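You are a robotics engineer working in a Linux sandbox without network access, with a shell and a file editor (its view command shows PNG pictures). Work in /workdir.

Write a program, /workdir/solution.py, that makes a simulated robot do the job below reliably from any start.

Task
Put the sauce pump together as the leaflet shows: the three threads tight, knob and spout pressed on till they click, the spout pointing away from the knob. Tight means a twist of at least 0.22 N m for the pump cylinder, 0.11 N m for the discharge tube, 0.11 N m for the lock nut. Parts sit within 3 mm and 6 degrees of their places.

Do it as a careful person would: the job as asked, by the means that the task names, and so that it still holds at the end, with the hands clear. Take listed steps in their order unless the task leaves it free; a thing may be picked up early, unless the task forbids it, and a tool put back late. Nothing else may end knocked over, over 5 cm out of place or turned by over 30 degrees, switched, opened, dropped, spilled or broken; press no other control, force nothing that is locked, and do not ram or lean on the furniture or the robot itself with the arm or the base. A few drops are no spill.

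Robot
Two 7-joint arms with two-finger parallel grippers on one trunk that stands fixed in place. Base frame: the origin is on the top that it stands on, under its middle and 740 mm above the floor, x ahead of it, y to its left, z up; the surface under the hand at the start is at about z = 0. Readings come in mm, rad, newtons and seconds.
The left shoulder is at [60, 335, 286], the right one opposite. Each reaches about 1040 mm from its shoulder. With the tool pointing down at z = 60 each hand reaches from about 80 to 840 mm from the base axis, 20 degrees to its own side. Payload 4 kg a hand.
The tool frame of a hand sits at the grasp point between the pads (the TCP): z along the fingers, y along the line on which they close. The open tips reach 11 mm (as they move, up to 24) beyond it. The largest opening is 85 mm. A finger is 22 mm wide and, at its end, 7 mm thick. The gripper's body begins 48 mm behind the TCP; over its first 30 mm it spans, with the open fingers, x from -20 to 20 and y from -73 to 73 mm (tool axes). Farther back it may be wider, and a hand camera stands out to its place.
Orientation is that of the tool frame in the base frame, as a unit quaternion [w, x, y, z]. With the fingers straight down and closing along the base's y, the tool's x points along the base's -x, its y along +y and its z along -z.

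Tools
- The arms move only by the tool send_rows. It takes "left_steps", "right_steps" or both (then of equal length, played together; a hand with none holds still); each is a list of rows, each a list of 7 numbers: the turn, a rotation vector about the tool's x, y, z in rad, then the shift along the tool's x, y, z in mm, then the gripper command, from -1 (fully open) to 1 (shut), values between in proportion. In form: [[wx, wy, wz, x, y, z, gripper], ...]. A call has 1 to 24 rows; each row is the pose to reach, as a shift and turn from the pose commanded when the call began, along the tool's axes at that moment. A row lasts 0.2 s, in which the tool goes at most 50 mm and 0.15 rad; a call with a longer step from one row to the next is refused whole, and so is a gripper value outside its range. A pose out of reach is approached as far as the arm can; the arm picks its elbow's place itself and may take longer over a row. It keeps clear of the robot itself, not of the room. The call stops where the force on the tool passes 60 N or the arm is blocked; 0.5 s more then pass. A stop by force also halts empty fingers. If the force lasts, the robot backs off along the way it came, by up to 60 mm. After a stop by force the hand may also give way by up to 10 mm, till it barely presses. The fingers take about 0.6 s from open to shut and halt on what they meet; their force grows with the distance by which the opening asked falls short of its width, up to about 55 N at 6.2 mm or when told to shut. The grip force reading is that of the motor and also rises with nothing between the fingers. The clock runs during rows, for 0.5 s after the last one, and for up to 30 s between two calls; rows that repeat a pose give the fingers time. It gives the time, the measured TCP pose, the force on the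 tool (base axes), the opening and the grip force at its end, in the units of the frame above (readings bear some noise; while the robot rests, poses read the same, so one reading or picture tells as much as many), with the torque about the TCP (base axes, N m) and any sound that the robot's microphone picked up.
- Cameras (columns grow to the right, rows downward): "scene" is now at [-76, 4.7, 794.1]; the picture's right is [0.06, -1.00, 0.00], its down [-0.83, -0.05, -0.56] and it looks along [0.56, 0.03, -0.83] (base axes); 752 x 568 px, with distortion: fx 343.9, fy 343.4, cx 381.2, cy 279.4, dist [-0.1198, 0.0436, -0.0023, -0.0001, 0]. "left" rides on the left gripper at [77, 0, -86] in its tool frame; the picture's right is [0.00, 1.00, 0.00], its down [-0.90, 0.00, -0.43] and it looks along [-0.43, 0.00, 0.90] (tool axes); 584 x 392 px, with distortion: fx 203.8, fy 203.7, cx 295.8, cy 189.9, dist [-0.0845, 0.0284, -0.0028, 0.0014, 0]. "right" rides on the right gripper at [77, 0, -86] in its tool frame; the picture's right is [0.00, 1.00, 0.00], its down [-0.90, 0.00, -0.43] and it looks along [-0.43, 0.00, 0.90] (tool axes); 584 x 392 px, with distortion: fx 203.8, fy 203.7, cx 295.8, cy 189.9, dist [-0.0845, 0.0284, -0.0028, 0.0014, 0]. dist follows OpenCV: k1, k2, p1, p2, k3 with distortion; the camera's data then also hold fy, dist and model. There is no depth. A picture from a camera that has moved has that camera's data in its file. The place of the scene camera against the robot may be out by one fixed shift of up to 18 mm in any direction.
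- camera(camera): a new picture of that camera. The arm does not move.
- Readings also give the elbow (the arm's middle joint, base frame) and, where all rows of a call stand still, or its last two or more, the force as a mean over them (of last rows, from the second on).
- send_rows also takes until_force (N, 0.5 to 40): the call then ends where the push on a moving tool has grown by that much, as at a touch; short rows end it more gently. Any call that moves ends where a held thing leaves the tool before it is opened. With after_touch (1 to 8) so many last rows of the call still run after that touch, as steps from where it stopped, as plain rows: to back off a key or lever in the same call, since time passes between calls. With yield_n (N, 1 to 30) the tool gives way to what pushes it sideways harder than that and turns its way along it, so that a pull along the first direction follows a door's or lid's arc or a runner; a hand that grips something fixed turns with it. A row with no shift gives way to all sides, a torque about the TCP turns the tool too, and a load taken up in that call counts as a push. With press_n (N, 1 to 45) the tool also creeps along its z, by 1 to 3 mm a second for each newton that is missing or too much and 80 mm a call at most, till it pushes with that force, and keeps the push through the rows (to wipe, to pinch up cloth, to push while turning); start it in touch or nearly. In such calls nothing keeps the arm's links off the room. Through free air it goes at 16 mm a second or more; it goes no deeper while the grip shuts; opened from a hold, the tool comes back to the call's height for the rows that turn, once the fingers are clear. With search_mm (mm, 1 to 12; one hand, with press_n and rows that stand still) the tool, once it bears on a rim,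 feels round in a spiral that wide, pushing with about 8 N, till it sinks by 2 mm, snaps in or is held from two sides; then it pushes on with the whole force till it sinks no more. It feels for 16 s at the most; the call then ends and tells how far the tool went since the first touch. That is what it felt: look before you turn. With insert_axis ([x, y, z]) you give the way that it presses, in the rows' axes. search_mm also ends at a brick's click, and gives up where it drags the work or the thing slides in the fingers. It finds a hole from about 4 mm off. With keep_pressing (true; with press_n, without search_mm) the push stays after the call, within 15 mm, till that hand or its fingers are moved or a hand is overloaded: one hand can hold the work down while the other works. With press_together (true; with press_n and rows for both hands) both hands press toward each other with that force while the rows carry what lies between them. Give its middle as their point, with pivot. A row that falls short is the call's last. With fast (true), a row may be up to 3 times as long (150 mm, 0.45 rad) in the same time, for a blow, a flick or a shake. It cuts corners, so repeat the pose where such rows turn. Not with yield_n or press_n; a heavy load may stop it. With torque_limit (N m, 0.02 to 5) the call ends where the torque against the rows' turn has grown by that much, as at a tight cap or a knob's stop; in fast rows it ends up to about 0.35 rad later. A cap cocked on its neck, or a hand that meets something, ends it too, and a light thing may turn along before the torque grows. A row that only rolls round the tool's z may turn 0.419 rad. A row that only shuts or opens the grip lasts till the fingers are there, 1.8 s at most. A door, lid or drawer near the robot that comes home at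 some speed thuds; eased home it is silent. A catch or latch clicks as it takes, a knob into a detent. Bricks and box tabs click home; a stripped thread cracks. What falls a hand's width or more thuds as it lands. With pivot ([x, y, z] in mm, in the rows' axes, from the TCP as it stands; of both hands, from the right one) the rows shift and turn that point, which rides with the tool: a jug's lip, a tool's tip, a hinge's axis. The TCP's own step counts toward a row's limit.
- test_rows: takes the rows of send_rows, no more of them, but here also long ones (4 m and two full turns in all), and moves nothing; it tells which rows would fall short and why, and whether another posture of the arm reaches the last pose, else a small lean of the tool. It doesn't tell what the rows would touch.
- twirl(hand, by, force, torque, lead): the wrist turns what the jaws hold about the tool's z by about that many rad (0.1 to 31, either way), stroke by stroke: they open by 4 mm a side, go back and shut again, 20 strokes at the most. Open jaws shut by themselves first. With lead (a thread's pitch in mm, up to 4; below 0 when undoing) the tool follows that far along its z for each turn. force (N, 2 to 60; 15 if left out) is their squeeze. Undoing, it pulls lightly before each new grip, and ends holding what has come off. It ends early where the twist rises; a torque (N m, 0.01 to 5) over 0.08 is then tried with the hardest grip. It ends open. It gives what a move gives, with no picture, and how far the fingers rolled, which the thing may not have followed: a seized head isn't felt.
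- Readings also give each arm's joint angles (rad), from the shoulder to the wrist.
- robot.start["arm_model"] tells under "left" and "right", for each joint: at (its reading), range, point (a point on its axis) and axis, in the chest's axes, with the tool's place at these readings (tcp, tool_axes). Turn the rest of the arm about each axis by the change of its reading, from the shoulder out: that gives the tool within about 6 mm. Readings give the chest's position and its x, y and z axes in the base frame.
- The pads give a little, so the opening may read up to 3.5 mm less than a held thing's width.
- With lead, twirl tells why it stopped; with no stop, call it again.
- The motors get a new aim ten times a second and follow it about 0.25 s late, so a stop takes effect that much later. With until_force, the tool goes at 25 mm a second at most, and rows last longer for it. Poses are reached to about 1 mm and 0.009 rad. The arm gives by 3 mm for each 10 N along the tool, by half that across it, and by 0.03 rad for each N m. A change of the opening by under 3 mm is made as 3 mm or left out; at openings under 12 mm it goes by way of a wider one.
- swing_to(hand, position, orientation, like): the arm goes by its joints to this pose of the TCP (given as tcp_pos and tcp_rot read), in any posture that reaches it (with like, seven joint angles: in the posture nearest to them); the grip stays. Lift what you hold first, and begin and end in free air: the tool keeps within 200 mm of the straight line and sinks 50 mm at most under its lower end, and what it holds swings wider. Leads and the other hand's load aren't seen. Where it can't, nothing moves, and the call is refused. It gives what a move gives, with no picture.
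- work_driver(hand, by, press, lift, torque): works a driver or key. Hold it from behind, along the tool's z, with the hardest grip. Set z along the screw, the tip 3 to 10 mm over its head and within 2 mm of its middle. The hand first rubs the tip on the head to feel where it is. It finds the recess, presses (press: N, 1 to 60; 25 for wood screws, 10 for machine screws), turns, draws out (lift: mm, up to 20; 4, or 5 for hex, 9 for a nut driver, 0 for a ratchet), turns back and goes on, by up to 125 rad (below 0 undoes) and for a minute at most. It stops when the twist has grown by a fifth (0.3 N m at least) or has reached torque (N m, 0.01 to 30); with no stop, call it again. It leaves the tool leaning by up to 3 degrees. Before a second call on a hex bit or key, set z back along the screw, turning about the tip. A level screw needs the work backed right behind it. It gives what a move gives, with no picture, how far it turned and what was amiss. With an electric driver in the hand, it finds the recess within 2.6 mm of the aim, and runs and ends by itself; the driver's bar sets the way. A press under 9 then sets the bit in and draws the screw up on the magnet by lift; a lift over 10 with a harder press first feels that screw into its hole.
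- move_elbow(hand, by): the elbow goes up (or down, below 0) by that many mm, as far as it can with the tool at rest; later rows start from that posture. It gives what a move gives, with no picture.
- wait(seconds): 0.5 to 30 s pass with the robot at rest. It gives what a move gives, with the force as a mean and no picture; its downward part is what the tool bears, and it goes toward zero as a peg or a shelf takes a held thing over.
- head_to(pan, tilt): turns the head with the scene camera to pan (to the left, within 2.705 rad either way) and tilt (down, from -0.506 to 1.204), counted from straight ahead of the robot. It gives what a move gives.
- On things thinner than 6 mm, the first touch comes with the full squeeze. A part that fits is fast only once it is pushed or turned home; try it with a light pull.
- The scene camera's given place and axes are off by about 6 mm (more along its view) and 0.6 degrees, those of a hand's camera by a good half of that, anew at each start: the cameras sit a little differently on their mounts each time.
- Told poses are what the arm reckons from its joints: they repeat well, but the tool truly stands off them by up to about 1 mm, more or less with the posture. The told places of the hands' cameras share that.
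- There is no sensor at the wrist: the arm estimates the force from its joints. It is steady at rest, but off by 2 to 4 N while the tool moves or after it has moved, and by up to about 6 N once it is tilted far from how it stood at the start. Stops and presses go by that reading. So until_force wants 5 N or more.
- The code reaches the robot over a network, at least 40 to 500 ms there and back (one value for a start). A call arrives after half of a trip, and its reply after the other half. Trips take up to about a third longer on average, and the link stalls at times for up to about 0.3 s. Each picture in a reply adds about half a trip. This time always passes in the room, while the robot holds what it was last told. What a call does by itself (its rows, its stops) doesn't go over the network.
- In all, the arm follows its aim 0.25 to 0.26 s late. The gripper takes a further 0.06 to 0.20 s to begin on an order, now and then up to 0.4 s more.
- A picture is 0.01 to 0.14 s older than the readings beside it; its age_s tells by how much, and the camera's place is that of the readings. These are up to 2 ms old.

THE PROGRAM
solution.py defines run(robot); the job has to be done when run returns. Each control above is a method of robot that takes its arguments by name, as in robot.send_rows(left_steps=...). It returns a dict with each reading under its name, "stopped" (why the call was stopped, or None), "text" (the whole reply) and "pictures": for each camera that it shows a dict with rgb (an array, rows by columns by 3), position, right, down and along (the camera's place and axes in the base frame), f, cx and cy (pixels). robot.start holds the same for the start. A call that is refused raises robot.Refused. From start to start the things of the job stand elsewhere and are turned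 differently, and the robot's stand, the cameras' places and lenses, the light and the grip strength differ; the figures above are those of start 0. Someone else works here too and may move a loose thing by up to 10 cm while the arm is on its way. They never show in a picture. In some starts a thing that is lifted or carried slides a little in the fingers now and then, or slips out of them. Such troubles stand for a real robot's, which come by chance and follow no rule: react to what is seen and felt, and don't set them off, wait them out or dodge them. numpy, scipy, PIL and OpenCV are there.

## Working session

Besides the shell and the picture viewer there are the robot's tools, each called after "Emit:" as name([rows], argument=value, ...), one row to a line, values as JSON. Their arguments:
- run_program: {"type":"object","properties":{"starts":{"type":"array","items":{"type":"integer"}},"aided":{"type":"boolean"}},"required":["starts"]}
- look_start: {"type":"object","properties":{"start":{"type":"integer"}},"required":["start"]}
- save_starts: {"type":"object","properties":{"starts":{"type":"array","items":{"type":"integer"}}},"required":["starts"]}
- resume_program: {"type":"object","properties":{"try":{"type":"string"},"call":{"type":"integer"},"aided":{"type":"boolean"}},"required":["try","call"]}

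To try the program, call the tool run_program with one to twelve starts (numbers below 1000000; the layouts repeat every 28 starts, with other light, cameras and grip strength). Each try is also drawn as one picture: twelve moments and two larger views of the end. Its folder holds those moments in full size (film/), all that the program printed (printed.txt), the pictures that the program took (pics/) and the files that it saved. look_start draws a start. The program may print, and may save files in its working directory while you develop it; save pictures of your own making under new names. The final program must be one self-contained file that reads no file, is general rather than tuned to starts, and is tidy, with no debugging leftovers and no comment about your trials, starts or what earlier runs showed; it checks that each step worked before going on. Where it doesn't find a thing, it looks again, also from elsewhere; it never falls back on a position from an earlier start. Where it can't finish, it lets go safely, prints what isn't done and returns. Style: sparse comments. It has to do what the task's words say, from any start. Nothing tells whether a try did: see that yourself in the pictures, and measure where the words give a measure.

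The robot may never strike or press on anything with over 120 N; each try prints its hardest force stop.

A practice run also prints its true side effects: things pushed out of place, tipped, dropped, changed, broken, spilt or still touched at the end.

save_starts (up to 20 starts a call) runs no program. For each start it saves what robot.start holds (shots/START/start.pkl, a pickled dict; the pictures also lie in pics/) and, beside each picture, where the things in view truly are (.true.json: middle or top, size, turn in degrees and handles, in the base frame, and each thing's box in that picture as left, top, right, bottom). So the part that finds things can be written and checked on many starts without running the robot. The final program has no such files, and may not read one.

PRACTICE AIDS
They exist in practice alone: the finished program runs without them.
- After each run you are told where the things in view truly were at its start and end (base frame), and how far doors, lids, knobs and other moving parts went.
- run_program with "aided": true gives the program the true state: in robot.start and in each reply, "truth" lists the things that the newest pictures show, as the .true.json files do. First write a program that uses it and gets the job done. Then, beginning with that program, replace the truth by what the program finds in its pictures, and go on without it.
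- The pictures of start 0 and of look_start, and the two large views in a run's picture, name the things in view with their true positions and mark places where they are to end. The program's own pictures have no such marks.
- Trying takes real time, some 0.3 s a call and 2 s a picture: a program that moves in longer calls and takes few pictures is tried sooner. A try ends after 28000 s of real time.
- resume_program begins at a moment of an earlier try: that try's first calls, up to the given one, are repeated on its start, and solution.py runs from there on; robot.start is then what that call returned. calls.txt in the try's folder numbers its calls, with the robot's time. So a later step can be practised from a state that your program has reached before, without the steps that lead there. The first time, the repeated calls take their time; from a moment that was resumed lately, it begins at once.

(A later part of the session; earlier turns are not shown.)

```bash
cd /workdir && cat src/k_steps.py
```

```text
TURN, STEP = 2 * np.pi, 0.045
BOSS_TOP, PLATE_TOP, CYLINDER_TOP, TUBE_TOP, ROD_TOP = 38.0, 121.0, 116.0, 161.0, 218.5
NUDGES = 1.1 * np.array([(0, 0, 0), (1, 0, 0), (-1, 0, 0), (0, 1, 0), (0, -1, 0), (2, 0, 0), (-2, 0, 0),
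                         (1, 1, 0), (-1, -1, 0), (1, -1, 0), (-1, 1, 0), (3, 0, 0), (-3, 0, 0)])

# needed: the least twist. press: the push that keeps the pump still. more: steps turned on once it feels tight.
Thread = namedtuple("Thread", "pitch turns needed press more")
CYLINDER_THREAD, TUBE_THREAD = Thread(2.0, 3, 0.22, 16.0, 2), Thread(2.0, 3, 0.11, 12.0, 10)
NUT_THREAD = Thread(1.5, 6, 0.11, 0.0, 0)  # under a push the fingers would slide down and drag the plate


def rolls(T, angle, step):
    return [T @ roll(a) for a in np.linspace(0, angle, int(abs(angle) / step) + 2)[1:]]


def about_tube(angle):
    return motion(np.r_[0, 0, 0, angle * UP], SMALL_PORT * EX)


def yaw(T):
    return rotvec(T[:3, :3])[2]


def rolled(before, after):
    return (yaw(inverse(before) @ after) + 0.1) % TURN - 0.1


class Assembler(Handler):
    """Mounts the parts. The pump's frame lies under the body's middle, with x toward the small port."""

    def mounted(self):
        return [part for part in self.parts.values() if part.seat is not None]

    def pump(self, *unseen):
        """The shape of the pump so far. Unseen parts only hide the rest."""
        return sum((Shape(solids=p.solids(p.seat)) if p in unseen else p.shape.moved(p.seat) for p in self.mounted()), Shape())

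    def place_pump(self, T):
        for part in self.mounted():
            part.T = T @ part.seat

    def clutter(self):
        return [solid for part in self.loose() if part.T is not None for solid in part.solids()]

    def sight_pump(self, views):
        """Measures where the pump stands. Gives how far that is from where it was thought to be."""
        shape, before, clutter = self.pump(), self.body.T, self.clutter()

        def best(starts):
            T, _ = max((fit(shape, T, views, freedom((4, 4, 0), (0, 0, 0.05)), clutter, tries=200) for T in starts),
                       key=lambda f: f[1])
            return fit(shape, T, views, freedom((1, 1, 0), (0, 0, 0.01)), clutter)

        def around(T):
            return [T] + [T @ motion(np.r_[0, 0, 0, 0, 0, turn], u * EX) for turn in (-0.1, -0.25, 0.12) for u in (BIG_PORT, SMALL_PORT)]

        T, self.support = best(around(before))
        if self.support < 0.48:
            middle = apply(inverse(self.board), before[:3, 3])[:2]
            finds = Search(views, self.board, self.fixtures + clutter, middle - 130, middle + 130).proposals(self.body, 3)
            far, support = best([T] + [F @ roll(turn) for F in finds for turn in (0, np.pi)])
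            far, support = best(around(far))
            if support > max(self.support + 0.08, 0.35):
                T, self.support = far, support
        if self.plate.seat is not None:  # it may have swung about the tube
            fits = [fit(self.pump(self.plate), T @ about_tube(turn), views, freedom((1.5, 1.5, 0), (0, 0, 0.02)), clutter)
                    for turn in (0.0, 0.08, 0.16, 0.25)]
            T, self.support = fits[np.argmax([support - 0.015 * k for k, (_, support) in enumerate(fits)])]
        self.place_pump(T)
        return gap(before, T)[0]

    def hover(self, arm, seat, mouth):
        """Pictures of the held part and the mouth that it is to enter; the last one is taken as the hand will stand."""
        part = arm.part
        aside = -EX * (np.hypot(*part.skin[:, :2].T).max() + 8) if part.round else EY * np.copysign(52, arm.held[1, 0])
        for _ in range(3):
            T = shifted(self.body.T @ seat, UP * (mouth - seat[2, 3]))
            tool = self.tool_for(arm, T)
            views = self.study(arm, shifted(tool, 18 * UP), T[:3, 3], [tool], aside)
            if not views:
                raise Trouble(f"the {arm.name} hand can't get at the pump")
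            self.check_grip(arm)
            if self.sight_pump(views) < 8:
                return views
        raise Trouble("the pump's place is uncertain")

    def sight_mouth(self, views, u, mouth):
        """How far the mouth seems off its place; the rod can lean."""
        near = self.pump().around(np.array([u, 0, mouth]), 30.0)
        T, support = fit(near, self.body.T, views, freedom((1.2, 1.2, 0)), self.clutter())
        return (T[:3, 3] - self.body.T[:3, 3]) * (support > 0.3)

    def probe(self, arm, entry, depth):
        """Lowers the held part gently from just over the entry pose. Gives how far it got below that."""
        stopped = arm.move(arm.aimed_at(shifted(entry, 2.0 * UP)), shift=2.5, until_force=7.0)
        if not stopped:
            arm.settle(shifted(entry, 2.0 * UP), 0.25, 4)
            stopped = arm.move(shifted(arm.aim, -UP * (min(depth, 4.0) + 3.5)), shift=1.2, until_force=5.5)
        if not stopped and depth > 4:
            arm.move(shifted(arm.aim, -UP * (depth - 4)), shift=3.0, until_force=7.0)
        return entry[2, 3] - arm.T[2, 3]

    def feel_in(self, arm, entry, depth, needed, nudges, confirm=None):
        """Tries the entry pose and spots round it till the held part goes in as far as needed. Else it ends over the entry."""
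        level = axes_from(UP, np.cross(entry[:3, 1], UP))
        for nudge in nudges:
            sunk = self.probe(arm, shifted(entry, level @ nudge), depth)
            if sunk > needed and (done := confirm(arm) if confirm else True):
                return done
            if not arm.touched and sunk < 1.0 and depth > 3:
                arm.held, entry, arm.touched = shifted(arm.held, arm.T[2, :3] * sunk), shifted(entry, -sunk * UP), True
            arm.move(shifted(arm.T, UP * max(entry[2, 3] + 3 - arm.T[2, 3], 3.0)), shift=8.0)
            self.check_grip(arm)
            if 3.5 < sunk <= needed:  # it may have moved in the fingers
                break
        return False

    def check_hold(self, arm, views):
        """Measures the held part; asks for a new grip if it has swung round or can't be made out."""
        part, before = arm.part, arm.held
        faint = self.measure_held(arm, views) < 0.36 * part.usual and self.doubted.count(part.name) < 2
        if faint or gap(before, arm.held)[1] > 0.15:
            self.doubted.append(part.name)
            raise Trouble(f"the {part.name} does not sit in the fingers as it should")

    def insert(self, arm, seat, mouth, depth, confirm=None):
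        """Lowers the held part till its end is `depth` past the mouth, or till it stops well inside."""
        needed = min(depth - 5.5 if confirm else 0.6 * depth, 14.0)
        for nudges in (NUDGES[:5], NUDGES, 1.6 * NUDGES):
            views = self.hover(arm, seat, mouth)
            self.check_hold(arm, views)
            off = self.sight_mouth(views, seat[0, 3], mouth)
            entry = shifted(self.tool_for(arm, self.body.T @ seat), UP * (mouth - seat[2, 3]) + off)
            arm.move(shifted(entry, 14 * UP), shift=15.0)
            if done := self.feel_in(arm, entry, depth, needed, nudges, confirm):
                return done
            arm.move(shifted(arm.aim, 17 * UP), shift=8.0)
        raise Trouble(f"the {arm.part.name} would not go into its place")

    def turning_room(self, arm, solids):
        """How far the open hand can roll back and forth."""
        angles = np.arange(0, 6.5, 0.1)
        spheres, room = hand_spheres(min(FULLY_OPEN, arm.gripped + 9)), []
        for sign in (-1, 1):
            path = np.array([arm.T @ roll(sign * a) for a in angles])
            q, reached = arm.track(path)
            blocked = ~reached
            for space, least in ((clearance(carried(spheres, path), solids), 4.0), (clearance(arm.links(q), solids), 25.0),
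                                 (100 * arm.kin.margin(q), 25.0)):
                blocked |= space < min(least, space[0] - 0.5)
            room.append(angles[max(np.argmax(np.r_[blocked, True]) - 1, 0)])
        return room

    def holds_fast(self, arm):
        """Tries the held part with a light pull."""
        arm.move(shifted(arm.T, UP))
        rest, height, force = arm.aim, arm.T[2, 3], arm.force[2]
        arm.move(shifted(rest, 4 * UP), shift=1.5)
        pull = (force - arm.force[2] + 2.5 * (height + 4 - arm.T[2, 3])) / 2
        arm.move(shifted(rest, -UP), shift=1.5)
        return pull > 3.0

    def turn(self, arm, angle, press, **options):
        """Turns the held part, pressing the pump onto the board meanwhile. Tells whether the twist stopped it."""
        pressing = {"press_n": press, "keep_pressing": True} if press else {}
        return arm.send(rolls(arm.aim, angle, 0.25), **pressing, **options)

    def ease_off(self, arm):
        arm.move(shifted(arm.aim, UP * max(0.0, arm.force[2]) / 2.8), shift=4.0)

    def start_thread(self, arm, height, mouth):
        """Gives the part a first turn. Tells by how much, if the thread, which begins at that height, has taken it."""
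        if arm.part.plain and height - (arm.T @ arm.held)[2, 3] > 1.0:
            arm.move(shifted(arm.aim, -3 * UP), shift=1.2, until_force=5.5)
            if height - (arm.T @ arm.held)[2, 3] > 3.5:
                arm.move(shifted(arm.T, UP * (mouth - height + 20)), shift=6.0)
                raise Reversed(f"the {arm.part.name} slid over its thread")
        angle = float(np.clip(self.turning_room(arm, self.solids())[1] - 0.1, 0.3, 2.0))
        self.turn(arm, angle, 14.0, torque_limit=0.35)
        self.ease_off(arm)
        return angle * self.holds_fast(arm)

    def grip_anew(self, arm, place, solids):
        """Opens, rolls back and grips again. Gives the angle that the hand can turn from there."""
        arm.grip(arm.gripped + 9)
        arm.aim = arm.T
        upright = pose(place, axes_from(-UP, arm.T[:3, 0]))
        arm.move(shifted(upright, 3 * UP))
        arm.lift_elbow(40.0)
        back, forth = self.turning_room(arm, solids)
        back = min(back, max(0.0, 5.9 - forth), 3.2)
        arm.send(rolls(arm.aim, -back, 0.4))
        arm.move(arm.aimed_at(upright @ roll(-back)))
        arm.settle(upright @ roll(-back), 0.6, 2)
        arm.grip(0.0)
        if abs(arm.width - arm.gripped) > 3:
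            raise Trouble(f"the fingers have lost the {arm.part.name}")
        return back + forth

    def follow(self, arm, T, spread):
        """Measures anew the pose of the pump, which may turn along with the held part."""
        free = spread * freedom((0.5, 0.5, 0), (0, 0, 0.03))
        return fit(self.pump(self.plate), T, [arm.picture()], free, self.clutter(), apply(inverse(T), arm.T[:3, 3]))[0]

    def tighten(self, arm, thread, steps, enough):
        """Turns on by small steps. Tells whether it came tight: the twist, which reads noisily, has surely become
        enough, or the whole pump is seen to turn."""
        twists, turns, tight, T = [], [], False, self.follow(arm, self.body.T, 3.0)
        while len(twists) < steps:
            self.turn(arm, STEP, thread.press)
            twists.append(arm.reading("torque")[2])
            before, T = T, self.follow(arm, T, 1.0)
            turns.append(min(yaw(inverse(T) @ before), 0.8 * STEP))
            if sum(turns[-3:]) > 1.3 * STEP:
                return True
            if not tight and any(np.mean(twists[-n:]) > enough + 0.04 + 0.22 / np.sqrt(n) for n in range(2, len(twists) + 1)):
                tight, steps = True, len(twists) + thread.more
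        return tight

    def screw(self, arm, thread, turned):
        """Turns the held part down its thread, stroke by stroke, till it is tight."""
        others, idle, stops = self.solids(), [0.08], 0
        top = np.r_[(arm.T @ arm.held)[:2, 3], arm.T[2, 3] + 1]
        for _ in range(50):
            room = self.grip_anew(arm, top - UP * thread.pitch * min(turned, thread.turns), others)
            start, left, tight = arm.T, (thread.turns - turned) * TURN, False
            if left > 0.6 and stops < 2:
                stopped = self.turn(arm, min(room - 0.1, left - 0.4, 5.9), thread.press, torque_limit=0.35)
                stops = stops + 1 if stopped or arm.reading("torque")[2] > 0.33 else 0
                idle += [] if stops else [arm.reading("torque")[2]]
            else:
                steps, stops = min(max(int(room / STEP) - 2 - thread.more, 8), 14 if left > 0.6 else 45), 0
                tight = self.tighten(arm, thread, steps, max(thread.needed, 0.2 * (left > 1)) + np.median(idle))
            turned += rolled(start, arm.T) / TURN
            if thread.press:
                self.ease_off(arm)
            if tight:
                return
            if turned > thread.turns + 1.5:
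                break
        raise Trouble(f"the {arm.part.name} did not come tight")

    def clicked(self):
        return any(re.search("click|snap", sound) for sound in self.heard)

    def push(self, arm, lowest, limit):
        """Pushes straight down by small steps till something clicks, or to the height or the force given."""
        start = arm.T[:2, 3]
        while arm.T[2, 3] > lowest and arm.force[2] < limit and not self.clicked():
            if arm.move(shifted(arm.aim, np.r_[0.7 * (start - arm.T[:2, 3]), -2.0]), shift=1.0):
                break
        self.ease_off(arm)

    def press_home(self, part):
        """Presses the knob down with the finger tips, or the spout in a grip on its pipe, which also lines that up."""
        width, spot = (0.0, UP * part.height) if part.round else (11.8, np.array([4.0, 0.0, 33.0]))
        tools = np.array([part.T @ pose(spot + UP * finger_reach(width), rot(UP * turn) @ TOOL_DOWN)
                          for turn in (SPINS if part.round else (0, np.pi))])
        tools = tools[clearance(carried(hand_spheres(30.0), tools), self.things(part)) > 3]
        costs = np.array([arm.effort(tools, self.solids()) for arm in self.arms.values()])
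        if not np.isfinite(costs).any():
            raise Trouble(f"no hand can press the {part.name}")
        hand, k = np.unravel_index(costs.argmin(), costs.shape)
        arm, tool = self.arms[HANDS[hand]], tools[k]
        self.make_way(arm)
        arm.grip(30.0)
        arm.travel(shifted(tool, 50 * UP), self.solids(), [tool])
        ready = shifted(tool, 20 * UP * part.round)
        if not arm.move(arm.aimed_at(ready), shift=8.0, until_force=9.0):
            arm.settle(ready)
            arm.grip(0.0)
            if part.round:
                arm.move(shifted(arm.aim, -22 * UP), shift=2.0, until_force=7.0)
            self.push(arm, tool[2, 3] - (4 if part.round else 12), 53.0)
        arm.grip(30.0)
        arm.move(shifted(arm.T, 50 * UP))
        self.last = arm

    def pick(self, part, u, z):
        """Fetches the part. Gives the arm and the seat on the pump, spun to suit that hand."""
        arm, seat = self.fetch(part, self.body.T @ pose((u, 0, z)))
        return arm, pose((u, 0, z), self.body.T[:3, :3].T @ seat[:3, :3])

    def take_hold(self, part, turn=0.0):
        """Grips a part that is on the pump, so that it can be turned by that much."""
        off = self.inspect(part)[1]
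        part.T = shifted(part.T, UP * max(0.0, off[2, 3] - 1)) @ roll(0.0 if part.round else yaw(off))
        plan = self.plan(part, part.grasps(True), [(part.T @ roll(turn), 0.0)])[1]
        if not plan:
            raise Trouble(f"no hand can take the {part.name}")
        arm, way, part.T, _ = plan
        self.make_way(arm)
        self.close_on(arm, part, way)
        part.seat = None
        return arm

    def swivel(self, part, turn):
        """Turns the plate or the spout about the discharge tube."""
        seat, arm = part.seat, self.take_hold(part, turn)
        try:
            arm.move(self.body.T @ about_tube(turn) @ inverse(self.body.T) @ arm.aim, turn=0.02)
        finally:
            self.release(arm, seat[0, 3], seat[2, 3])

    def release(self, arm, u, z):
        part, self.last = arm.part, arm
        self.let_go(arm)
        part.seat = pose((u, 0, z))
        self.released.add(part.name)
        self.place_pump(self.body.T)

    def inspect(self, part):
        """Looks at a part on the pump. Tells whether it is there, and gives its pose as seen from its seat."""
        top, arm = apply(part.T, UP * part.height), self.last
        self.make_way(arm)
        views = self.study(arm, pose(top + 45 * UP, axes_from(-UP, arm.T[:3, 0])), top, aside=(15 if part is self.plate else -25) * EX)
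        seat = part.seat
        if part is not self.plate:
            part.seat, part.T = None, None
        self.sight_pump(views)
        others, found = self.things(part), []
        free = freedom((0.6, 0.6, 1.5), 0.02) if part.round else freedom((1.2, 1.2, 1.5), (0.02, 0.02, 0.08))
        for rise in (0.0, 4.0, 9.0, -10.0)[:3 + (part.name == "second collar")]:
            for turn in (0.0,) if part.round else (0.0, -0.12, -0.25) if part is self.plate else SPINS:
                T, support = fit(part.shape, shifted(self.body.T @ about_tube(turn) @ seat, rise * UP), views, free, others,
                                 UP * part.height / 2, part.layer, 150)
                found.append((support / part.usual - 0.01 * max(rise, 0) - 0.05 * (turn != 0), T))
        likeness, T = max(found, key=lambda f: f[0])
        likeness = max((likeness + tint(part, T, views, others)) / 2, 0.0 if isinstance(part, Ball) else likeness)
        part.seat = seat
        self.place_pump(self.body.T)
        off = inverse(part.T) @ T
        self.likeness = likeness
        return likeness > ALIKE and off[2, 3] > -6, off

    def drop_in(self, part, u, z, mouth, low=None):
        """Lowers a part to its seat, or to `low` where the fingers can go no deeper."""
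        if part.seat is None:
            arm, seat = self.pick(part, u, low or z)
            self.insert(arm, seat, mouth, mouth - seat[2, 3] - 1.5 * bool(low))
            self.release(arm, u, z)
        self.check(part)

    def steer_down(self, part, u, z, mouth, low):
        """Takes a part down the rod, then steers it over the tube (the plate) or into the plate's hole (the bush)."""
        if part.seat is None:
            arm, seat = self.pick(part, u, low)
            self.insert(arm, seat if part.round else about_tube(0.02) @ seat, ROD_TOP, ROD_TOP - mouth - 9)
        else:
            arm = self.take_hold(part)
            arm.move(shifted(arm.T, UP * max(4.0, self.body.T[2, 3] + mouth + 4 - (arm.T @ arm.held)[2, 3])), shift=4.0)
        T = arm.T @ arm.held
        place = np.r_[T[:2, 3], self.body.T[2, 3] + mouth]
        if part.round:
            plate = self.plate
            seen, _ = fit(plate.shape, plate.T, [arm.picture()], freedom((1, 1, 0), (0, 0, 0.015)), self.things(plate))
            place = apply(seen, (u, 0, plate.height))
        depth = mouth - low
        entered = self.feel_in(arm, self.tool_for(arm, pose(place, T[:3, :3])), depth, min(0.6 * depth, 3.5), NUDGES)
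        self.release(arm, u, z)
        if self.check(part)[2, 3] > 2.2 or not entered:
            raise Trouble(f"the {part.name} would not go down to its seat")

    def screw_on(self, part, u, z, mouth, thread):
        if part.seat is None:
            arm, seat = self.pick(part, u, z + thread.pitch * thread.turns)
            start = seat[2, 3]
            turned = self.insert(arm, seat, mouth, mouth - start + 1, lambda _: self.start_thread(arm, start, mouth)) / TURN
        else:
            arm, turned = self.take_hold(part), 0.0
        try:
            self.screw(arm, thread, turned)
        finally:
            self.release(arm, u, z)
        self.check(part)

    def press_on(self, part, u, z, mouth):
        if part.seat is None:
            arm, seat = self.pick(part, u, z)
            self.heard.clear()
            self.insert(arm, seat, mouth, 6.0 if part.round else 9.0)
            if part.round:
                self.push(arm, self.tool_for(arm, self.body.T @ seat)[2, 3] - 3, 26.0)
            self.release(arm, u, z)
        for presses in range(4):
            askew = self.straighten(part)
            if self.clicked() or presses == 3:
                break
            self.press_home(part)
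        if not self.clicked():
            self.unsure.append(f"no click was heard from the {part.name}")
        if abs(askew) > 0.1:
            self.unsure.append(f"the {part.name} seems to point {np.degrees(abs(askew)):.0f} degrees aside")

    def straighten(self, part):
        """Checks a part on the pump and, if it is the spout and still loose, turns it roughly away from the knob."""
        for _ in range(9):
            askew = yaw(self.check(part)) * (not part.round)
            if abs(askew) < 0.3 or self.clicked():
                return askew
            self.swivel(part, -np.clip(askew, -0.5, 0.5))
        raise Trouble(f"the {part.name} would not point the right way")

    def true_plate(self, low, high, margin):
        """Measures how far the plate's big hole lies beside the rod. Tells whether it had to be turned into that range."""
        plate, turned = self.plate, False
        for tries_left in (2, 1, 0):
            there, off = self.inspect(plate)
            if not there:
                break
            plate.seat = plate.seat @ pose(off[:3, 3] * (1, 1, 0)) @ roll(yaw(off))
            self.place_pump(self.body.T)
            aside = apply(plate.seat, BIG_PORT * EX)[1]
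            if low < aside < high or not tries_left:
                break
            self.swivel(plate, (aside - np.clip(aside, low + margin, high - margin)) / (SMALL_PORT - BIG_PORT))
            turned = True
        return turned

    def lay_plate(self, part, *how):
        """The lock nut will take the plate round a little, so it is laid a little the other way."""
        self.steer_down(part, *how)
        self.true_plate(-2.9, -0.9, 1.0)

    def lock_plate(self, part, *how):
        if not self.locked:
            self.screw_on(part, *how)
            self.locked = True
        if self.true_plate(-2.3, 2.3, 1.3):
            self.unsure.append("the plate had to be turned after it was locked, which may have eased the discharge tube")

    def steps(self):
        """The leaflet's steps: part, means, place along the pump, height of the seat, and what the means needs."""
        return [("white ball", self.drop_in, BIG_PORT, 26.0, BOSS_TOP, 35.5),
                ("blue ball", self.drop_in, SMALL_PORT, 26.0, BOSS_TOP, 35.5),
                ("seal", self.drop_in, BIG_PORT, 26.0, BOSS_TOP, 33.5),
                ("cylinder", self.screw_on, BIG_PORT, 31.0, BOSS_TOP, CYLINDER_THREAD),
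                ("discharge tube", self.screw_on, SMALL_PORT, 26.0, BOSS_TOP, TUBE_THREAD),
                ("plunger", self.drop_in, BIG_PORT, 50.0, CYLINDER_TOP),
                ("bridge plate", self.lay_plate, 0.0, 116.0, TUBE_TOP, 116.0),
                ("lock nut", self.lock_plate, SMALL_PORT, 121.0, TUBE_TOP, NUT_THREAD),
                ("guide bush", self.steer_down, BIG_PORT, 116.0, PLATE_TOP, 118.5),
                ("first collar", self.drop_in, BIG_PORT, 131.0, ROD_TOP, 153.0),
                ("second collar", self.drop_in, BIG_PORT, 141.0, ROD_TOP, 153.0),
                ("spring", self.drop_in, BIG_PORT, 151.0, ROD_TOP, 153.0),
                ("washer", self.drop_in, BIG_PORT, 201.0, ROD_TOP, 204.0),
                ("knob", self.press_on, BIG_PORT, 208.5, ROD_TOP),
                ("spout", self.press_on, SMALL_PORT, 143.0, TUBE_TOP)]

    def check(self, part):
        """Makes sure that a part let go on the pump is there and has not fallen elsewhere. Gives its pose from its seat."""
        there, off = self.inspect(part)
        if not there:
            near, part.seat, part.T = part.centre * (1, 1, 0), None, None
            self.locate(part, near)
            raise Trouble(f"the {part.name} is not on the pump")
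        return off

    def look_for_dropped(self, arm, u, z):
        part = arm.part
        near = apply(arm.T @ arm.held, part.middle) * (1, 1, 0)
        if norm(near[:2] - apply(self.body.T, (u, 0, 0))[:2]) < 30:
            self.release(arm, u, z)
            self.heard.clear()
            self.check(part)
        else:
            self.let_go(arm)
            part.T = None
            self.locate(part, near)

    def carry_out(self, name, step, u, z, *how):
        part, trouble = self.parts[name], None
        for _ in range(8):
            try:
                for arm in self.arms.values():
                    if arm.part and isinstance(trouble, Dropped):
                        self.look_for_dropped(arm, u, z)
                    elif arm.part:
                        self.set_aside(arm)
                if isinstance(trouble, Missing) and part.name in self.released:
                    self.unsure.append(f"the {name} is hard to see on the pump, though it lies nowhere else")
                    part.seat = pose((u, 0, z))
                    return self.place_pump(self.body.T)
                if isinstance(trouble, Reversed):
                    part.T, part.sided = part.end_over_end(part.T), True
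                elif trouble and not isinstance(trouble, Dropped) and part.seat is None and part.T is not None:
                    self.look_again(part)
                return step(part, u, z, *how)
            except (Trouble, Dropped, self.robot.Refused) as raised:
                trouble = raised
                print(f"{name}: {trouble}")
        raise Trouble(f"the {name} could not be mounted")

    def stand_clear(self):
        for arm in self.arms.values():
            try:
                if arm.part:
                    self.set_aside(arm)
            except (Trouble, Dropped, self.robot.Refused):
                self.let_go(arm)
            try:
                arm.travel(PARKING[arm.name], self.solids())
            except (Trouble, self.robot.Refused) as trouble:
                print(trouble)


def run(robot):
    bench = Assembler(robot)
    steps = bench.steps()
    try:
        bench.get_bearings()
        while steps:
            bench.carry_out(*steps[0])
            steps.pop(0)
        print(f"All steps are done, but {'; '.join(bench.unsure)}." if bench.unsure else "The pump is put together.")
    except (Trouble, robot.Refused, ValueError, IndexError) as trouble:
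        print(f"Stopped: {trouble}. Not done: {', '.join(step[0] for step in steps)}.")
    if bench.fixtures:
        bench.stand_clear()
```

```bash
cd /workdir && cat exp/dev.py exp/x1.py build.py off.py ed.py && cat src/f_vision.py
```

```text
import pickle,time,os,glob,json,traceback,functools,sys
np.set_printoptions(suppress=True,precision=2,linewidth=200)
LOG=open('log.txt','a',buffering=1)
CALLS=[0]; THUMBS=[]; BENCH=[None]
_p=print
def log(*a): _p(f"[{BENCH[0].state['clock']:.0f}s c{CALLS[0]}]",*a,file=LOG)
class Spy:
    def __init__(s,r): s.r=r; s.start=r.start; s.Refused=r.Refused
    def __getattr__(s,n):
        f=getattr(s.r,n)
        def g(**k):
            CALLS[0]+=1
            try: r=f(**k)
            except s.Refused as e: log('REFUSED',n,e); raise
            if n!='camera':
                extra=[l for l in r['text'].splitlines() if not re.match(r'(clock|left_|right_|chest|head|left joints|right joints)',l) and l.strip()]
                extra=[l for l in extra if 'as was asked' not in l and 'amount asked' not in l]
                if extra or n not in('send_rows','move_elbow'): log('  >',n,{a:b for a,b in k.items() if 'steps' not in a and a not in('position','orientation','like')},' | '.join(extra).replace('the commanded pose','').replace(' is now the measured one','')[:300].split('now lies')[0])
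            return r
        return g
def thumb(view,items,c,text,half=45,solids=()):
    x,y=np.clip(np.int32(view.project(np.array(c,float))),0,[583,391]); x0,y0=x-half,y-half; sc=240/(2*half)
    im=cv2.copyMakeBorder(view.rgb[...,::-1],300,300,300,300,0)[y0+300:y0+300+2*half,x0+300:x0+300+2*half]
    im=cv2.resize(im,(240,240),interpolation=cv2.INTER_CUBIC)
    for k,(shape,T) in enumerate(items):
        p,_,_=shape.edges(apply(inverse(T),view.eye)); p=apply(T,p)
        for uv in view.project(p[view.sees(p,solids)]) if len(p) else ():
            cv2.circle(im,tuple(np.int32(((uv-(x0,y0)+.5)*sc-.5)*8)),7,((0,255,0),(255,0,255),(255,255,0))[k%3],-1,cv2.LINE_AA,3)
    text=f'{len(THUMBS)} {text}'
    cv2.putText(im,text,(2,13),0,.45,(0,0,0),3); cv2.putText(im,text,(2,13),0,.45,(255,255,255),1)
    os.makedirs('th',exist_ok=True); cv2.imwrite(f'th/{len(THUMBS):03d}.jpg',im); THUMBS.append(text); return len(THUMBS)-1
def half_for(view,part,T): return int(np.clip(1.15*part.size*204/norm(view.eye-apply(T,part.middle))+12,35,150))
def inB(T,p=(0,0,0)): return apply(inverse(BENCH[0].board)@T,p).round(1)
def tilt(T): return round(float(np.degrees(np.arccos(np.clip(T[2,2],-1,1)))),1)
def after(cls,name):
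    def deco(h):
        f=getattr(cls,name)
        @functools.wraps(f)
        def g(s,*a,**k):
            t=time.process_time()
            try: r=f(s,*a,**k)
            except (Trouble,Dropped) as e: log('  !',name,e); raise
            h(s,r,time.process_time()-t,*a,**k); return r
        setattr(cls,name,g)
    return deco
@after(Bench,'search')
def _(s,r,t,views,*a): log(f'search {t:.1f}s',len(views),'views; missing',[p.name for p in s.loose() if p.T is None])
@after(Bench,'get_bearings')
def _(s,r,t):
    log(f'bearings {t:.1f}s',s.board[:3,3],[(a.correction[:3,3]) for a in s.arms.values()])
    log('  ',' | '.join(f'{p.name} {inB(p.T,p.middle).round().astype(int)} t{tilt(p.T):.0f}' for p in s.parts.values() if p.T is not None))
@after(Bench,'recheck')
def _(s,r,t,*a):
    if r: log('GONE',[apply(inverse(s.board),c).round() for c in r],[p.name for p in s.loose() if p.T is None])
@after(Handler,'next_move')
def _(s,r,t,part,seat):
    (arm,way,T,end),final=r; G=T@way[0]; E=end@way[0]
    log(f'plan {part.name} {t:.1f}s',arm.name,'final' if final else f'to {inB(end)} t{tilt(end)}','w',way[1],'pitch',round(180-tilt(way[0])),'tool tilt',round(180-tilt(G)),'->',round(180-tilt(E)),'from',inB(T,part.middle),'t',tilt(T))
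@after(Handler,'examine')
def _(s,r,t,part,views):
    k=[thumb(v,[(part.shape,part.T)],part.centre,part.name,half_for(v,part,part.T)) for v in views]
    log(f'examine {part.name} {t:.1f}s',r,inB(part.T,part.middle),'t',tilt(part.T),'like %.2f'%settle_on(part,part.T,views,s.things(part),1.,s.board)[1],'th',k)
@after(Handler,'take')
def _(s,r,t,arm,part,way):
    if r: log('taken',part.name,'width %.1f/%.1f now %.1f'%(arm.gripped,way[1],arm.width),'grip',s.state[arm.name+'_gripper_force'])
_mh=Handler.measure_held
def mh(s,arm,views,*a):
    h=arm.held; r=_mh(s,arm,views,*a); p=arm.part; v=views[-1].in_hand()
    k=thumb(v,[(p.shape,arm.held)],apply(arm.held,p.middle),'held '+p.name,half_for(v,p,arm.held))
    log('held',p.name,'%.2f'%r,'d',apply(arm.held,p.middle)-apply(h,p.middle),np.degrees(rotvec(arm.held[:3,:3]@h[:3,:3].T)).round(1),'end',arm.held[:3,3],'th',k); return r
Handler.measure_held=mh
import types
_m=sys.modules['solmod']=types.ModuleType('solmod')
for _c in (Arm,Part,Ball,Seal,Plate,Spout,Solid,Shape,Kinematics,View): _c.__module__='solmod'; setattr(_m,_c.__name__,_c)
def save(s,tag):
    d={k:v for k,v in s.__dict__.items() if k!='robot'}; r=s.robot; d['state']={k:v for k,v in s.state.items() if k!='pictures'}
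    for a in s.arms.values(): a.robot=a.rig=None
    pickle.dump((d,CALLS[0],s.state['clock']),open(f'ck_{CALLS[0]}.pkl','wb'))
    for a in s.arms.values(): a.robot,a.rig=r,s
    log('=== checkpoint',tag)
VIEWS=[]
_pic=Arm.picture
def pic(arm):
    v=_pic(arm); os.makedirs('vw',exist_ok=True); d={k:x for k,x in v.__dict__.items() if k not in('arm','rgb')}; d['png']=cv2.imencode('.png',v.rgb)[1]; d['hand']=arm.name
    pickle.dump(d,open(f'vw/{CALLS[0]}.pkl','wb')); return v
Arm.picture=pic
def begin(robot,cls):
    r=Spy(robot)
    if 'arm_model' in robot.start and robot.start['clock']==0:
        s=BENCH[0]=cls(r); return s,True
    st=os.getcwd().split('start')[-1]; C=[]
    for f in sorted(glob.glob(f'/workdir/runs/*_start{st}/ck_*.pkl'))[::-1][:60]:
        try: d,c,clock=pickle.load(open(f,'rb'))
        except Exception: continue
        C.append((abs(clock-robot.start['clock'])+sum(norm(np.subtract(d['state'][h+'_tcp_pos'],robot.start[h+'_tcp_pos'])) for h in HANDS),f))
    d,c,clock=pickle.load(open(min(C)[1],'rb')); print('checkpoint',min(C))
    s=BENCH[0]=cls.__new__(cls); s.released=set(); s.doubted=[]; s.unsure=[]; s.locked=False; s.__dict__.update(d); s.moved=set(s.moved); s.robot=r; s.state=robot.start; CALLS[0]=c
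    for a in s.arms.values(): a.robot,a.rig=r,s; a.touched=False; a.kin.low[3]=0.2
    if isinstance(getattr(s,'last',None),str): s.last=s.arms[s.last]
    s.plate=s.parts['bridge plate']
    for p in kit():
        q=s.parts[p.name]; q.__class__=p.__class__; q.__dict__.update({k:v for k,v in p.__dict__.items() if k not in('T','seat') and not (k=='sided' and k in q.__dict__)})
    return s,False
def truth(s,cam,*names):
    T=s.robot.camera(camera=cam).get('truth') or []
    return [(t['name'][-8:],apply(inverse(s.board),t['centre']).round(1).tolist(),t['yaw'],t['tilt'],t['foot_top_z']) for t in T if t['name'] in names]
TW=[]; YAWS=[False]
_send=Arm.send
def send(arm,goals,**o):
    r=_send(arm,goals,**o)
    if 'torque_limit' in o: log('   stroke',len(goals),'z %.1f'%arm.T[2,3],'F',arm.force.round(),'M %.2f'%arm.reading('torque')[2],'w',arm.width,'g',arm.reading('gripper_force'),'STOP' if r else '')
    return r
Arm.send=send
TN={'white ball':'large valve ball','blue ball':'small valve ball','seal':'cylinder seal','cylinder':'pump cylinder','first collar':'gauging collar','second collar':'gauging collar','spring':'return spring','washer':'spring washer','knob':'pump knob','spout':'pump spout'}
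AIDED=[False]
def tr(s,arm,*parts): return truth(s,arm.name,*[TN.get(n,n) for n in parts]) if AIDED[0] else ''
def st(s,arm,tag='',*more):
    log(tag,'tcp',inB(arm.T),'yaw %.1f t%.1f'%(np.degrees(np.arctan2(arm.T[1,0],arm.T[0,0])),180-tilt(arm.T)),'F',arm.force,'w',arm.width,*more)
@after(Assembler,'sight_pump')
def _(s,r,t,V):
    shape=s.pump(); top=apply(s.body.T,(0,0,max(q.seat[2,3]+q.height for q in s.mounted())*.7)); s.V=V
    log(f'pump {t:.1f}s sup {s.support:.2f} moved {r:.1f}',inB(s.body.T)[:2],np.degrees(rotvec((inverse(s.board)@s.body.T)[:3,:3]))[2].round(1),[thumb(v,[(shape,s.body.T)],top,'pump',90) for v in V])
@after(Assembler,'sight_mouth')
def _(s,r,t,V,u,mouth):
    v=V[-1]; near=s.pump().around(np.array([u,0,mouth]),30.); log('mouth off (tool)',v.tool[:3,:3].T@r,[thumb(v,[(near,shifted(s.body.T,r))],apply(s.body.T,(u,0,mouth)),'mouth',40)])
@after(Assembler,'probe')
def _(s,r,t,arm,entry,depth):
    x=''
    if AIDED[0]:
        L=s.robot.camera(camera=arm.name).get('truth') or []; T={t['name']:t for t in L}; p=arm.part; n=TN.get(p.name,p.name)
        me=min([t for t in L if t['name']==n],key=lambda t:norm(np.array(t['centre'])-arm.T[:3,3]),default=None); end=apply(inverse(s.body.T),(arm.T@arm.held)[:3,3])
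        tg='discharge tube' if p.name in('lock nut','spout') else 'plunger' if end[2]>112 and p.name!='plunger' else 'pump cylinder' if p.name=='plunger' else 'pump body'
        if me and tg in T:
            c=np.array(T[tg]['centre'],float)
            if tg=='pump body': c+=heading(np.radians(T[tg]['yaw']))*(BIG_PORT if end[0]<0 else SMALL_PORT)
            if p.name=='bridge plate': c+=s.body.T[:3,0]*24
            if p.name=='spout': c+=s.body.T[:3,0]*28.3
            lev=axes_from(UP,np.cross(entry[:3,1],UP)); e=lev.T@(np.array(me['centre'])-c); x=f"ERR {e[0]:.1f} {e[1]:.1f} tilt {me['tilt']} z {me['foot_top_z']} tgtilt {T[tg]['tilt']}"
    log(f'   probe {arm.part.name} sunk {r:.1f}/{depth:.1f} end',apply(inverse(s.body.T),(arm.T@arm.held)[:3,3]).round(1),'F',arm.force.round(),x)
@after(Assembler,'holds_fast')
def _(s,r,t,arm): log('   fast',r)
@after(Assembler,'push')
def _(s,r,t,arm,lowest,limit): log('   push',*PU,'lowest %.1f'%lowest,'w',arm.width,'CLICK' if s.clicked() else 'no click',tr(s,arm,'knob','spout','pump body')); PU.clear()
PU=[]
_mv=Arm.move
def mv(arm,*g,**o):
    r=_mv(arm,*g,**o)
    if o.get('shift')==1.0: PU.append('%.1f:%.0f'%(arm.T[2,3],arm.force[2]))
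    return r
Arm.move=mv
@after(Assembler,'insert')
def _(s,r,t,arm,*a): pass
@after(Assembler,'tighten')
def _(s,r,t,arm,th,n,enough): log('   tighten',r,'need %.2f'%enough,*TW,tr(s,arm,arm.part.name,'pump body','bridge plate')); TW.clear()
_ins=Assembler.inspect
def ins(s,part):
    ok,D=_ins(s,part); T=part.T@D; like=s.likeness
    log(f'inspect {part.name} like {like:.2f} d',D[:3,3].round(1),'rot',np.degrees(rotvec(D[:3,:3])).round(1),[thumb(v,[(part.shape,T)],apply(T,part.middle),'is '+part.name,half_for(v,part,T)) for v in s.V],ok); return ok,D
Assembler.inspect=ins
@after(Assembler,'carry_out')
def _(s,r,t,name,*a):
    log(tr(s,s.last,name,'pump body',*(['bridge plate','plunger'] if name in('lock nut','guide bush','spout') else []))); s.V=None; save(s,name)
_print=print
def print(*a,**k):
    _print(*a,**k)
    if not k and BENCH[0]: log('PRINT',*a)
@after(Assembler,'swivel')
def _(s,r,t,part,turn): log('swivel',part.name,'%.1f'%np.degrees(turn),tr(s,s.last,'bridge plate','pump body','lock nut','discharge tube','spout'))
@after(Assembler,'true_plate')
def _(s,r,t,*a): log('true_plate hole',apply(s.parts['bridge plate'].seat,BIG_PORT*EX).round(1),tr(s,s.last,'bridge plate','pump body','lock nut','discharge tube','pump cylinder'))
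LASTT=[None]
_cam=Spy.__getattr__
def _ga(s,n):
    g=_cam(s,n)
    if n!='camera': return g
    def h(**k):
        r=g(**k); LASTT[0]=r.get('truth'); return r
    return h
Spy.__getattr__=_ga
def yaws(*names):
    T={t['name']:t['yaw'] for t in LASTT[0] or []}
    return '/'.join('%g'%T[n] if n in T else '?' for n in names)
@after(Assembler,'follow')
def _(s,r,t,arm,T,spread):
    x='M%.0f w%.1f g%.0f (%.1f)'%(100*arm.reading('torque')[2],arm.width,arm.reading('gripper_force'),np.degrees(yaw(inverse(s.board)@r)))
    n=s.plate.seat is not None
    if AIDED[0]: x+=' z%.1f '%arm.T[2,3]+yaws('pump body',*['discharge tube','bridge plate']*n,TN.get(arm.part.name,arm.part.name))
    TW.append(x+';')
def run(robot):
    s,fresh=begin(robot,Assembler); P=s.parts; AIDED[0]='truth' in s.robot.camera(camera='left')
    try:
        if fresh: s.get_bearings(); save(s,'bearings')
        for name,*step in s.steps():
            if P[name].seat is None: s.carry_out(name,*step)
        print('DONE',s.unsure)
    except Exception: log(traceback.format_exc()); print(traceback.format_exc()[-200:])
    if s.fixtures: s.stand_clear()
import sys,glob
parts=[open(f).read().rstrip('\n') for f in sorted(glob.glob('/workdir/src/*.py'))]
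args=sys.argv[1:]
open('/workdir/lib.py','w').write('\n\n\n'.join(parts)+'\n')
parts+=[open(f).read().rstrip('\n') for f in args]
open('/workdir/solution.py','w').write('\n\n\n'.join(parts)+'\n')
"""offline access to checkpoints and saved views"""
import lib,sys,pickle,glob
from dv import *
sys.modules['solmod']=lib
np.set_printoptions(suppress=True,precision=2,linewidth=200)
def ck(run,c,cls=None):
    d,_,_=pickle.load(open(glob.glob(f'runs/*{run}/ck_{c}.pkl')[-1],'rb')); cls=cls or getattr(lib,'Assembler',Handler)
    s=cls.__new__(cls); s.doubted=[]; s.unsure=[]; s.__dict__.update(d); s.moved=set(s.moved)
    for a in s.arms.values(): a.rig=s
    s.plate=s.parts['bridge plate']
    for p in kit(): s.parts[p.name].__dict__.update({k:v for k,v in p.__dict__.items() if k not in('T','seat')})
    return s
def vw(s,run,c):
    d=pickle.load(open(glob.glob(f'runs/*{run}/vw/{c}.pkl')[-1],'rb')); v=View.__new__(View); v.__dict__.update(d); v.rgb=cv2.imdecode(d['png'],1); v.arm=s.arms[d['hand']]; v.hand=[b.moved(inverse(v.tool)) for b in v.blinds[:12]]; return v
def sub(f,a,b):
    f=f if '/' in f else [x for x in __import__('glob').glob('/workdir/src/'+f+'_*.py')][0]
    s=open(f).read(); assert s.count(a)==1,(f,a,s.count(a)); open(f,'w').write(s.replace(a,b))
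def between(f,a,z,b):
    f=f if '/' in f else [x for x in __import__('glob').glob('/workdir/src/'+f+'_*.py')][0]
    s=open(f).read(); i=s.index(a); j=s.index(z,i+1) if z else len(s); open(f,'w').write(s[:i]+b+s[j:])
COLOURS = ("red", "blue", "white", "black", "steel", "brass", "wire")
OPEN_FINGERS = lines(*[(np.multiply(a, (1, side, 1)), np.multiply(b, (1, side, 1))) for side in (1, -1) for a, b in (
    ((-10.1, 42.6, 7), (-10.1, 42.6, -17)), ((-8.5, 42.6, 9), (7.5, 42.6, 9)), ((9.2, 43.5, 9), (9.2, 50, 9)),
    ((9.2, 50.9, 7), (9.2, 50.9, -24)), ((9.2, 45.45, 7), (9.2, 45.45, -24)), ((9.2, 46.3, -26.1), (9.2, 50, -26.1)))])


def ramp(x, low, high):
    return np.clip((x - low) / (high - low), 0, 1)


class View:
    """A picture with its camera; a hand's picture also knows where that hand stood."""

    def __init__(self, picture, arm=None):
        self.rgb, self.arm = np.ascontiguousarray(picture["rgb"], np.uint8), arm
        self.told = told_place(picture)
        self.focal = np.array([picture["f"], picture.get("fy", picture["f"])])
        self.centre = np.array([picture["cx"], picture["cy"]])
        self.dist = np.array(picture.get("dist", np.zeros(5)), float)
        self.error = np.eye(4)
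        self.blinds = []
        if arm:
            self.tool, self.hand = self.told @ inverse(arm.mount), hand_solids(arm.width)
            self.blinds = [s.moved(self.tool) for s in self.hand + (arm.part.solids(arm.held) if arm.part else [])]

    @property
    def place(self):
        return self.error @ self.told @ (self.arm.correction if self.arm else np.eye(4))

    @property
    def eye(self):
        return self.place[:3, 3]

    def in_hand(self, blinded=True):
        """The same view in the frame of its tool."""
        view = copy.copy(self)
        view.told, view.error, view.blinds = self.arm.mount, np.eye(4), self.hand * blinded
        return view

    def project(self, points):
        T = self.place
        p = (points - T[:3, 3]) @ T[:3, :3]
        depth = np.maximum(p[..., 2], 1e-3)
        x, y = np.clip(p[..., 0] / depth, -4, 4), np.clip(p[..., 1] / depth, -4, 4)
        k1, k2, p1, p2, k3 = self.dist
        r = x * x + y * y
        s = 1 + r * (k1 + r * (k2 + r * k3))
        return np.stack([x * s + 2 * p1 * x * y + p2 * (r + 2 * x * x),
                         y * s + p1 * (r + 2 * y * y) + 2 * p2 * x * y], -1) * self.focal + self.centre

    def sees(self, points, solids=(), border=4):
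        uv, eye = self.project(points), self.eye
        seen = (uv > border).all(axis=1) & (uv < np.array(self.rgb.shape[1::-1]) - 1 - border).all(axis=1)
        if seen.any():
            middle = points[seen].mean(axis=0)
            spread = np.linalg.norm(points[seen] - middle, axis=1).max() + 2
            for grow, group in ((0.8, self.blinds), (-0.3, solids)):
                for solid in group:
                    share = np.clip((solid.T[:3, 3] - middle) @ (eye - middle) / norm(eye - middle) ** 2, 0, 1)
                    if norm(middle + share * (eye - middle) - solid.T[:3, 3]) < spread + norm(solid.half):
                        seen &= ~solid.hides(points, eye, grow)
        return seen

    @cached_property
    def tones(self):
        """Logarithmic colours, with the colour differences stressed."""
        rgb = cv2.GaussianBlur(self.rgb.astype(np.float32), (0, 0), 0.5)
        level = np.percentile(self.rgb[::4, ::4, 1], 70)
        mix = np.array([[0.33, 0.34, 0.33], [0.7, -0.7, 0], [0.3, 0.3, -0.6]], np.float32)
        return np.log(rgb + np.float32(0.5 * level + 5)) @ mix.T

    @cached_property
    def grain(self):
        """How finely patterned the picture is round each pixel."""
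        grey = self.tones[..., 0]
        fine = np.abs(grey - cv2.medianBlur(grey, 5))
        return (cv2.GaussianBlur(np.minimum(fine, 0.08), (0, 0), 2.0) * 10)[..., None]

    @cached_property
    def colours(self):
        """How well each pixel suits each of the COLOURS, 0 to 255."""
        r, g, b = np.moveaxis(self.rgb.astype(np.float32) + 6, 2, 0)
        small = cv2.resize(self.rgb, None, fx=0.25, fy=0.25, interpolation=cv2.INTER_AREA)
        around = cv2.resize(cv2.medianBlur(small, 25), r.shape[::-1]).astype(np.float32) + 6
        level = np.maximum(around.max(axis=2), 0.8 * np.percentile(small.max(axis=2), 70))
        top = np.maximum(np.maximum(r, g), b)
        pale = ramp(np.minimum(np.minimum(r, g), b) / top, 0.45, 0.65)
        return np.dstack([np.uint8(255 * suits) for suits in (
            ramp(r / g, 1.7, 2.2) * ramp(b / g, 0.5, 0.75),
            ramp(b / r, 1.35, 1.8),
            pale * ramp(np.maximum(b / around[..., 2], g / around[..., 1] - 0.03), 1.02, 1.25) * ramp(top / level, 0.7, 0.95),
            ramp(top / level, 0.85, 0.55) * ramp(b / top, 0.35, 0.6) * ramp(r / top, 0.45, 0.6),
            pale,
            np.maximum(ramp(b / r, 0.72, 0.55) * ramp(g / r, 0.45, 0.6), 0.8 * ramp(top, 225, 250)),
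            ramp(self.grain[..., 0], 0.1, 0.3) * ramp(cv2.blur(b, (5, 5)) / cv2.blur(top, (5, 5)), 0.3, 0.5))])


def sample(image, uv):
    flat = uv.reshape(-1, uv.shape[-2], 2).astype(np.float32)
    values = cv2.remap(image, flat, None, cv2.INTER_LINEAR, borderMode=cv2.BORDER_REPLICATE)
    return values.reshape(uv.shape[:-1] + image.shape[2:])


class Evidence:
    """The picture edges near a shape's outline in one view."""

    def __init__(self, shape, T, view, reach, solids=(), layer="tones"):
        points, tangents, weights = shape.edges(apply(inverse(T), view.eye))
        points, tangents = apply(T, points), tangents @ T[:3, :3].T
        seen = view.sees(points, solids) if len(points) else np.zeros(0, bool)
        self.points, tangents, self.weights = points[seen], tangents[seen], weights[seen]
        self.share = seen.mean() if len(points) else 0.0
        if not seen.any():
            return
        uv = self.uv = view.project(self.points)
        slopes = (view.project(self.points[:, None] + 0.1 * np.eye(3)) - uv[:, None]) / 0.1
        along = unit((tangents[:, :, None] * slopes).sum(1))
        across = along[:, ::-1] * (1, -1)
        self.pull = (slopes * across[:, None]).sum(2)
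        reach = min(24.0, 2.0 + reach * np.median(np.linalg.norm(self.pull, axis=1)))
        ticks = np.arange(-int(reach * 2) - 2, int(reach * 2) + 3) / 2
        grid = uv[:, None, None] + np.array([-1.2, 0, 1.2])[:, None, None] * along[:, None, None]
        tones = sample(getattr(view, layer), grid + ticks[:, None] * across[:, None, None]).mean(axis=1)
        steep = np.linalg.norm(tones[:, 2:] - tones[:, :-2], axis=2)
        left, mid, right = steep[:, :-2], steep[:, 1:-1], steep[:, 2:]
        peaks = np.where((mid > left) & (mid >= right), mid, 0)
        offsets = ticks[2:-2] + 0.25 * (left - right) / np.minimum(left - 2 * mid + right, -1e-6)
        best = np.argsort(-peaks, axis=1)[:, :6]
        peaks, self.offsets = np.take_along_axis(peaks, best, 1), np.take_along_axis(offsets, best, 1)
        self.strengths = peaks**2 / (peaks**2 + 0.035**2) * (0.7 + 0.3 * peaks / (peaks + 0.15))

    def rates(self, pivot):
        """Pixels that each point moves per mm and per rad of a motion about the pivot."""
        return np.hstack([self.pull, np.cross(self.points - pivot, self.pull)])


def motion(step, pivot):
    R = rot(step[3:])
    return pose(pivot + step[:3] - R @ pivot, R)


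def agreement(found, moves, width):
    offsets, strengths, _ = found
    return strengths * np.exp(-0.5 * ((offsets - moves[..., None]) / width) ** 2)


def pooled(evidence):
    return [np.concatenate([getattr(e, key) for e in evidence]) for key in ("offsets", "strengths", "weights")]


def snap(found, J, x, pulled, widths):
    """Robust least squares: the x, in units of its prior spread, that lays the outline on the edges."""
    offsets, _, weights = found
    for width in widths:
        match = agreement(found, J @ x, width)
        total = match.sum(axis=1)
        target = (match * offsets).sum(axis=1) / (total + 1e-9)
        w = 0.3 * weights * match.max(axis=1) / (total + 0.25) / max(width, 0.6) ** 2
        information = J.T @ (J * w[:, None]) + np.eye(len(x))
        x = np.linalg.solve(information, J.T @ (w * target) - pulled)
    return x


def scan(found, J, pulled, tries):
    """A random search for the best x, narrowing round the best ones so far."""
    offsets, strengths, weights = found
    keep = np.random.default_rng(0).permutation(len(J))[:260]
    ticks = np.arange(-26, 26.1, 0.5, dtype=np.float32)
    table = agreement((offsets[keep, None], strengths[keep, None], None), ticks, 1.0).max(axis=2)
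    table = (table * weights[keep, None] / weights[keep].sum()).astype(np.float32)
    rng, best = np.random.default_rng(1), np.zeros((1, J.shape[1]))
    for spread in (0.8, 0.35, 0.15):
        x = np.vstack([best, best[rng.integers(len(best), size=tries)] + spread * rng.normal(size=(tries, J.shape[1]))])
        index = np.clip((x @ J[keep].T) * 2 + 52.5, 0, 104).astype(int)
        value = table[np.arange(len(keep)), index].sum(axis=1) - 0.006 * ((x + pulled) ** 2).sum(axis=1)
        best = x[np.argsort(-value)[:8]]
    return best[0]


def freedom(shift, turn=0.0, axes=None):
    """Columns of the motions that a fit may make, each as large as its expected error."""
    axes = np.eye(3) if axes is None else axes
    columns = np.zeros((6, 6))
    columns[:3, :3], columns[3:, 3:] = axes * shift, axes * turn
    return columns[:, np.abs(columns).sum(axis=0) > 0]


def fit(shape, T, views, free, solids=(), pivot=None, layer="tones", tries=500):
    """Moves a shape from T till its outline lies on the edges in the views. Gives the pose and its support, 0 to 1."""
    points = np.vstack([shape.creases[:, :3], shape.limbs[:, :3]])
    pivot = apply(T, (points.min(axis=0) + points.max(axis=0)) / 2 if pivot is None else pivot)
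    size = np.linalg.norm(apply(T, points) - pivot, axis=1).max()
    reach = 1.6 * np.abs(free[:3]).max() + size * np.abs(free[3:]).max()
    total, placed, support = np.zeros(free.shape[1]), T, 0.0
    for stage, widths in enumerate(((1.2, 0.9, 0.7), (1.0, 0.8, 0.6, 0.6), (0.6, 0.5, 0.5))):
        evidence = [Evidence(shape, placed, v, (reach, min(reach, 2.0), 0.5)[stage], solids, layer) for v in views]
        evidence = [e for e in evidence if len(e.points) > 7]
        if not evidence:
            return T, 0.0
        found = pooled(evidence)
        J = np.vstack([e.rates(pivot + (free @ total)[:3]) for e in evidence]) @ free
        x = scan(found, J, total, tries) if stage == 0 and tries else np.zeros(len(total))
        x = snap(found, J, x, total, widths)
        total += x
        placed = motion(free @ total, pivot) @ T
        support = agreement(found, J @ x, 0.7).max(axis=1) @ found[2] / (found[2].sum() + 5)
    return placed, float(support)


def adjust(shape, T, views, doubt, solids=()):
    """Finds the board's pose and the errors of the cameras' mounts, from views with open hands.

    doubt: how far the views may disagree.
    """
    arms = list({v.arm.name: v.arm for v in views}.values())
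    fingers = [v.in_hand(False) for arm in arms for v in [v for v in views if v.arm is arm][-2:]]
    board, mount, wobble = freedom((12, 12, 0.4), (0, 0, 0.02)), freedom(3.0, 0.007), freedom(0.35, 0.0012)
    starts = [a.correction for a in arms]
    total = np.zeros(4 + 6 * len(arms) + 6 * len(views))
    origin, placed = T[:3, 3], T
    for stage, (reach, widths) in enumerate(((0.3, (12, 6, 3, 2, 1.5)), (1.5, (1, 0.8, 0.6)), (0.5, (0.6, 0.5, 0.5)))):
        evidence, rows = [], []
        for k, view in enumerate(views + fingers):
            on_board = k < len(views)
            seen, at, hiding = (shape, placed, solids) if on_board else (OPEN_FINGERS, np.eye(4), ())
            free = freedom((doubt, doubt, doubt / 3), doubt / 1000) if on_board else freedom(doubt / 2)
            alone = at if stage else fit(seen, at, [view], free, hiding)[0]
            e = Evidence(seen, alone, view, reach, hiding)
            if len(e.points) > 7:
                e.offsets += (e.pull * (e.points - apply(at @ inverse(alone), e.points))).sum(axis=1, keepdims=True)
                J, a, b = np.zeros((len(e.points), len(total))), 4 + 6 * arms.index(view.arm), 4 + 6 * (len(arms) + k)
                own = -e.rates(view.eye)
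                J[:, a:a + 6] = own @ np.kron(np.eye(2), view.place[:3, :3]) @ mount
                if on_board:
                    J[:, :4], J[:, b:b + 6] = e.rates(origin) @ board, own @ wobble
                evidence.append(e)
                rows.append(J)
        found, J = pooled(evidence), np.vstack(rows)
        x = snap(found, J, np.zeros(len(total)), total, widths)
        total += x
        placed = motion(board @ total[:4], origin) @ T
        steps = total[4:].reshape(-1, 6)
        for arm, start, step in zip(arms, starts, steps):
            arm.correction = start @ motion(mount @ step, np.zeros(3))
        for view, step in zip(views, steps[len(arms):]):
            view.error = motion(wobble @ step, view.told[:3, 3])
    return placed, float(agreement(found, J @ x, 0.7).max(axis=1) @ found[2] / found[2].sum())
```

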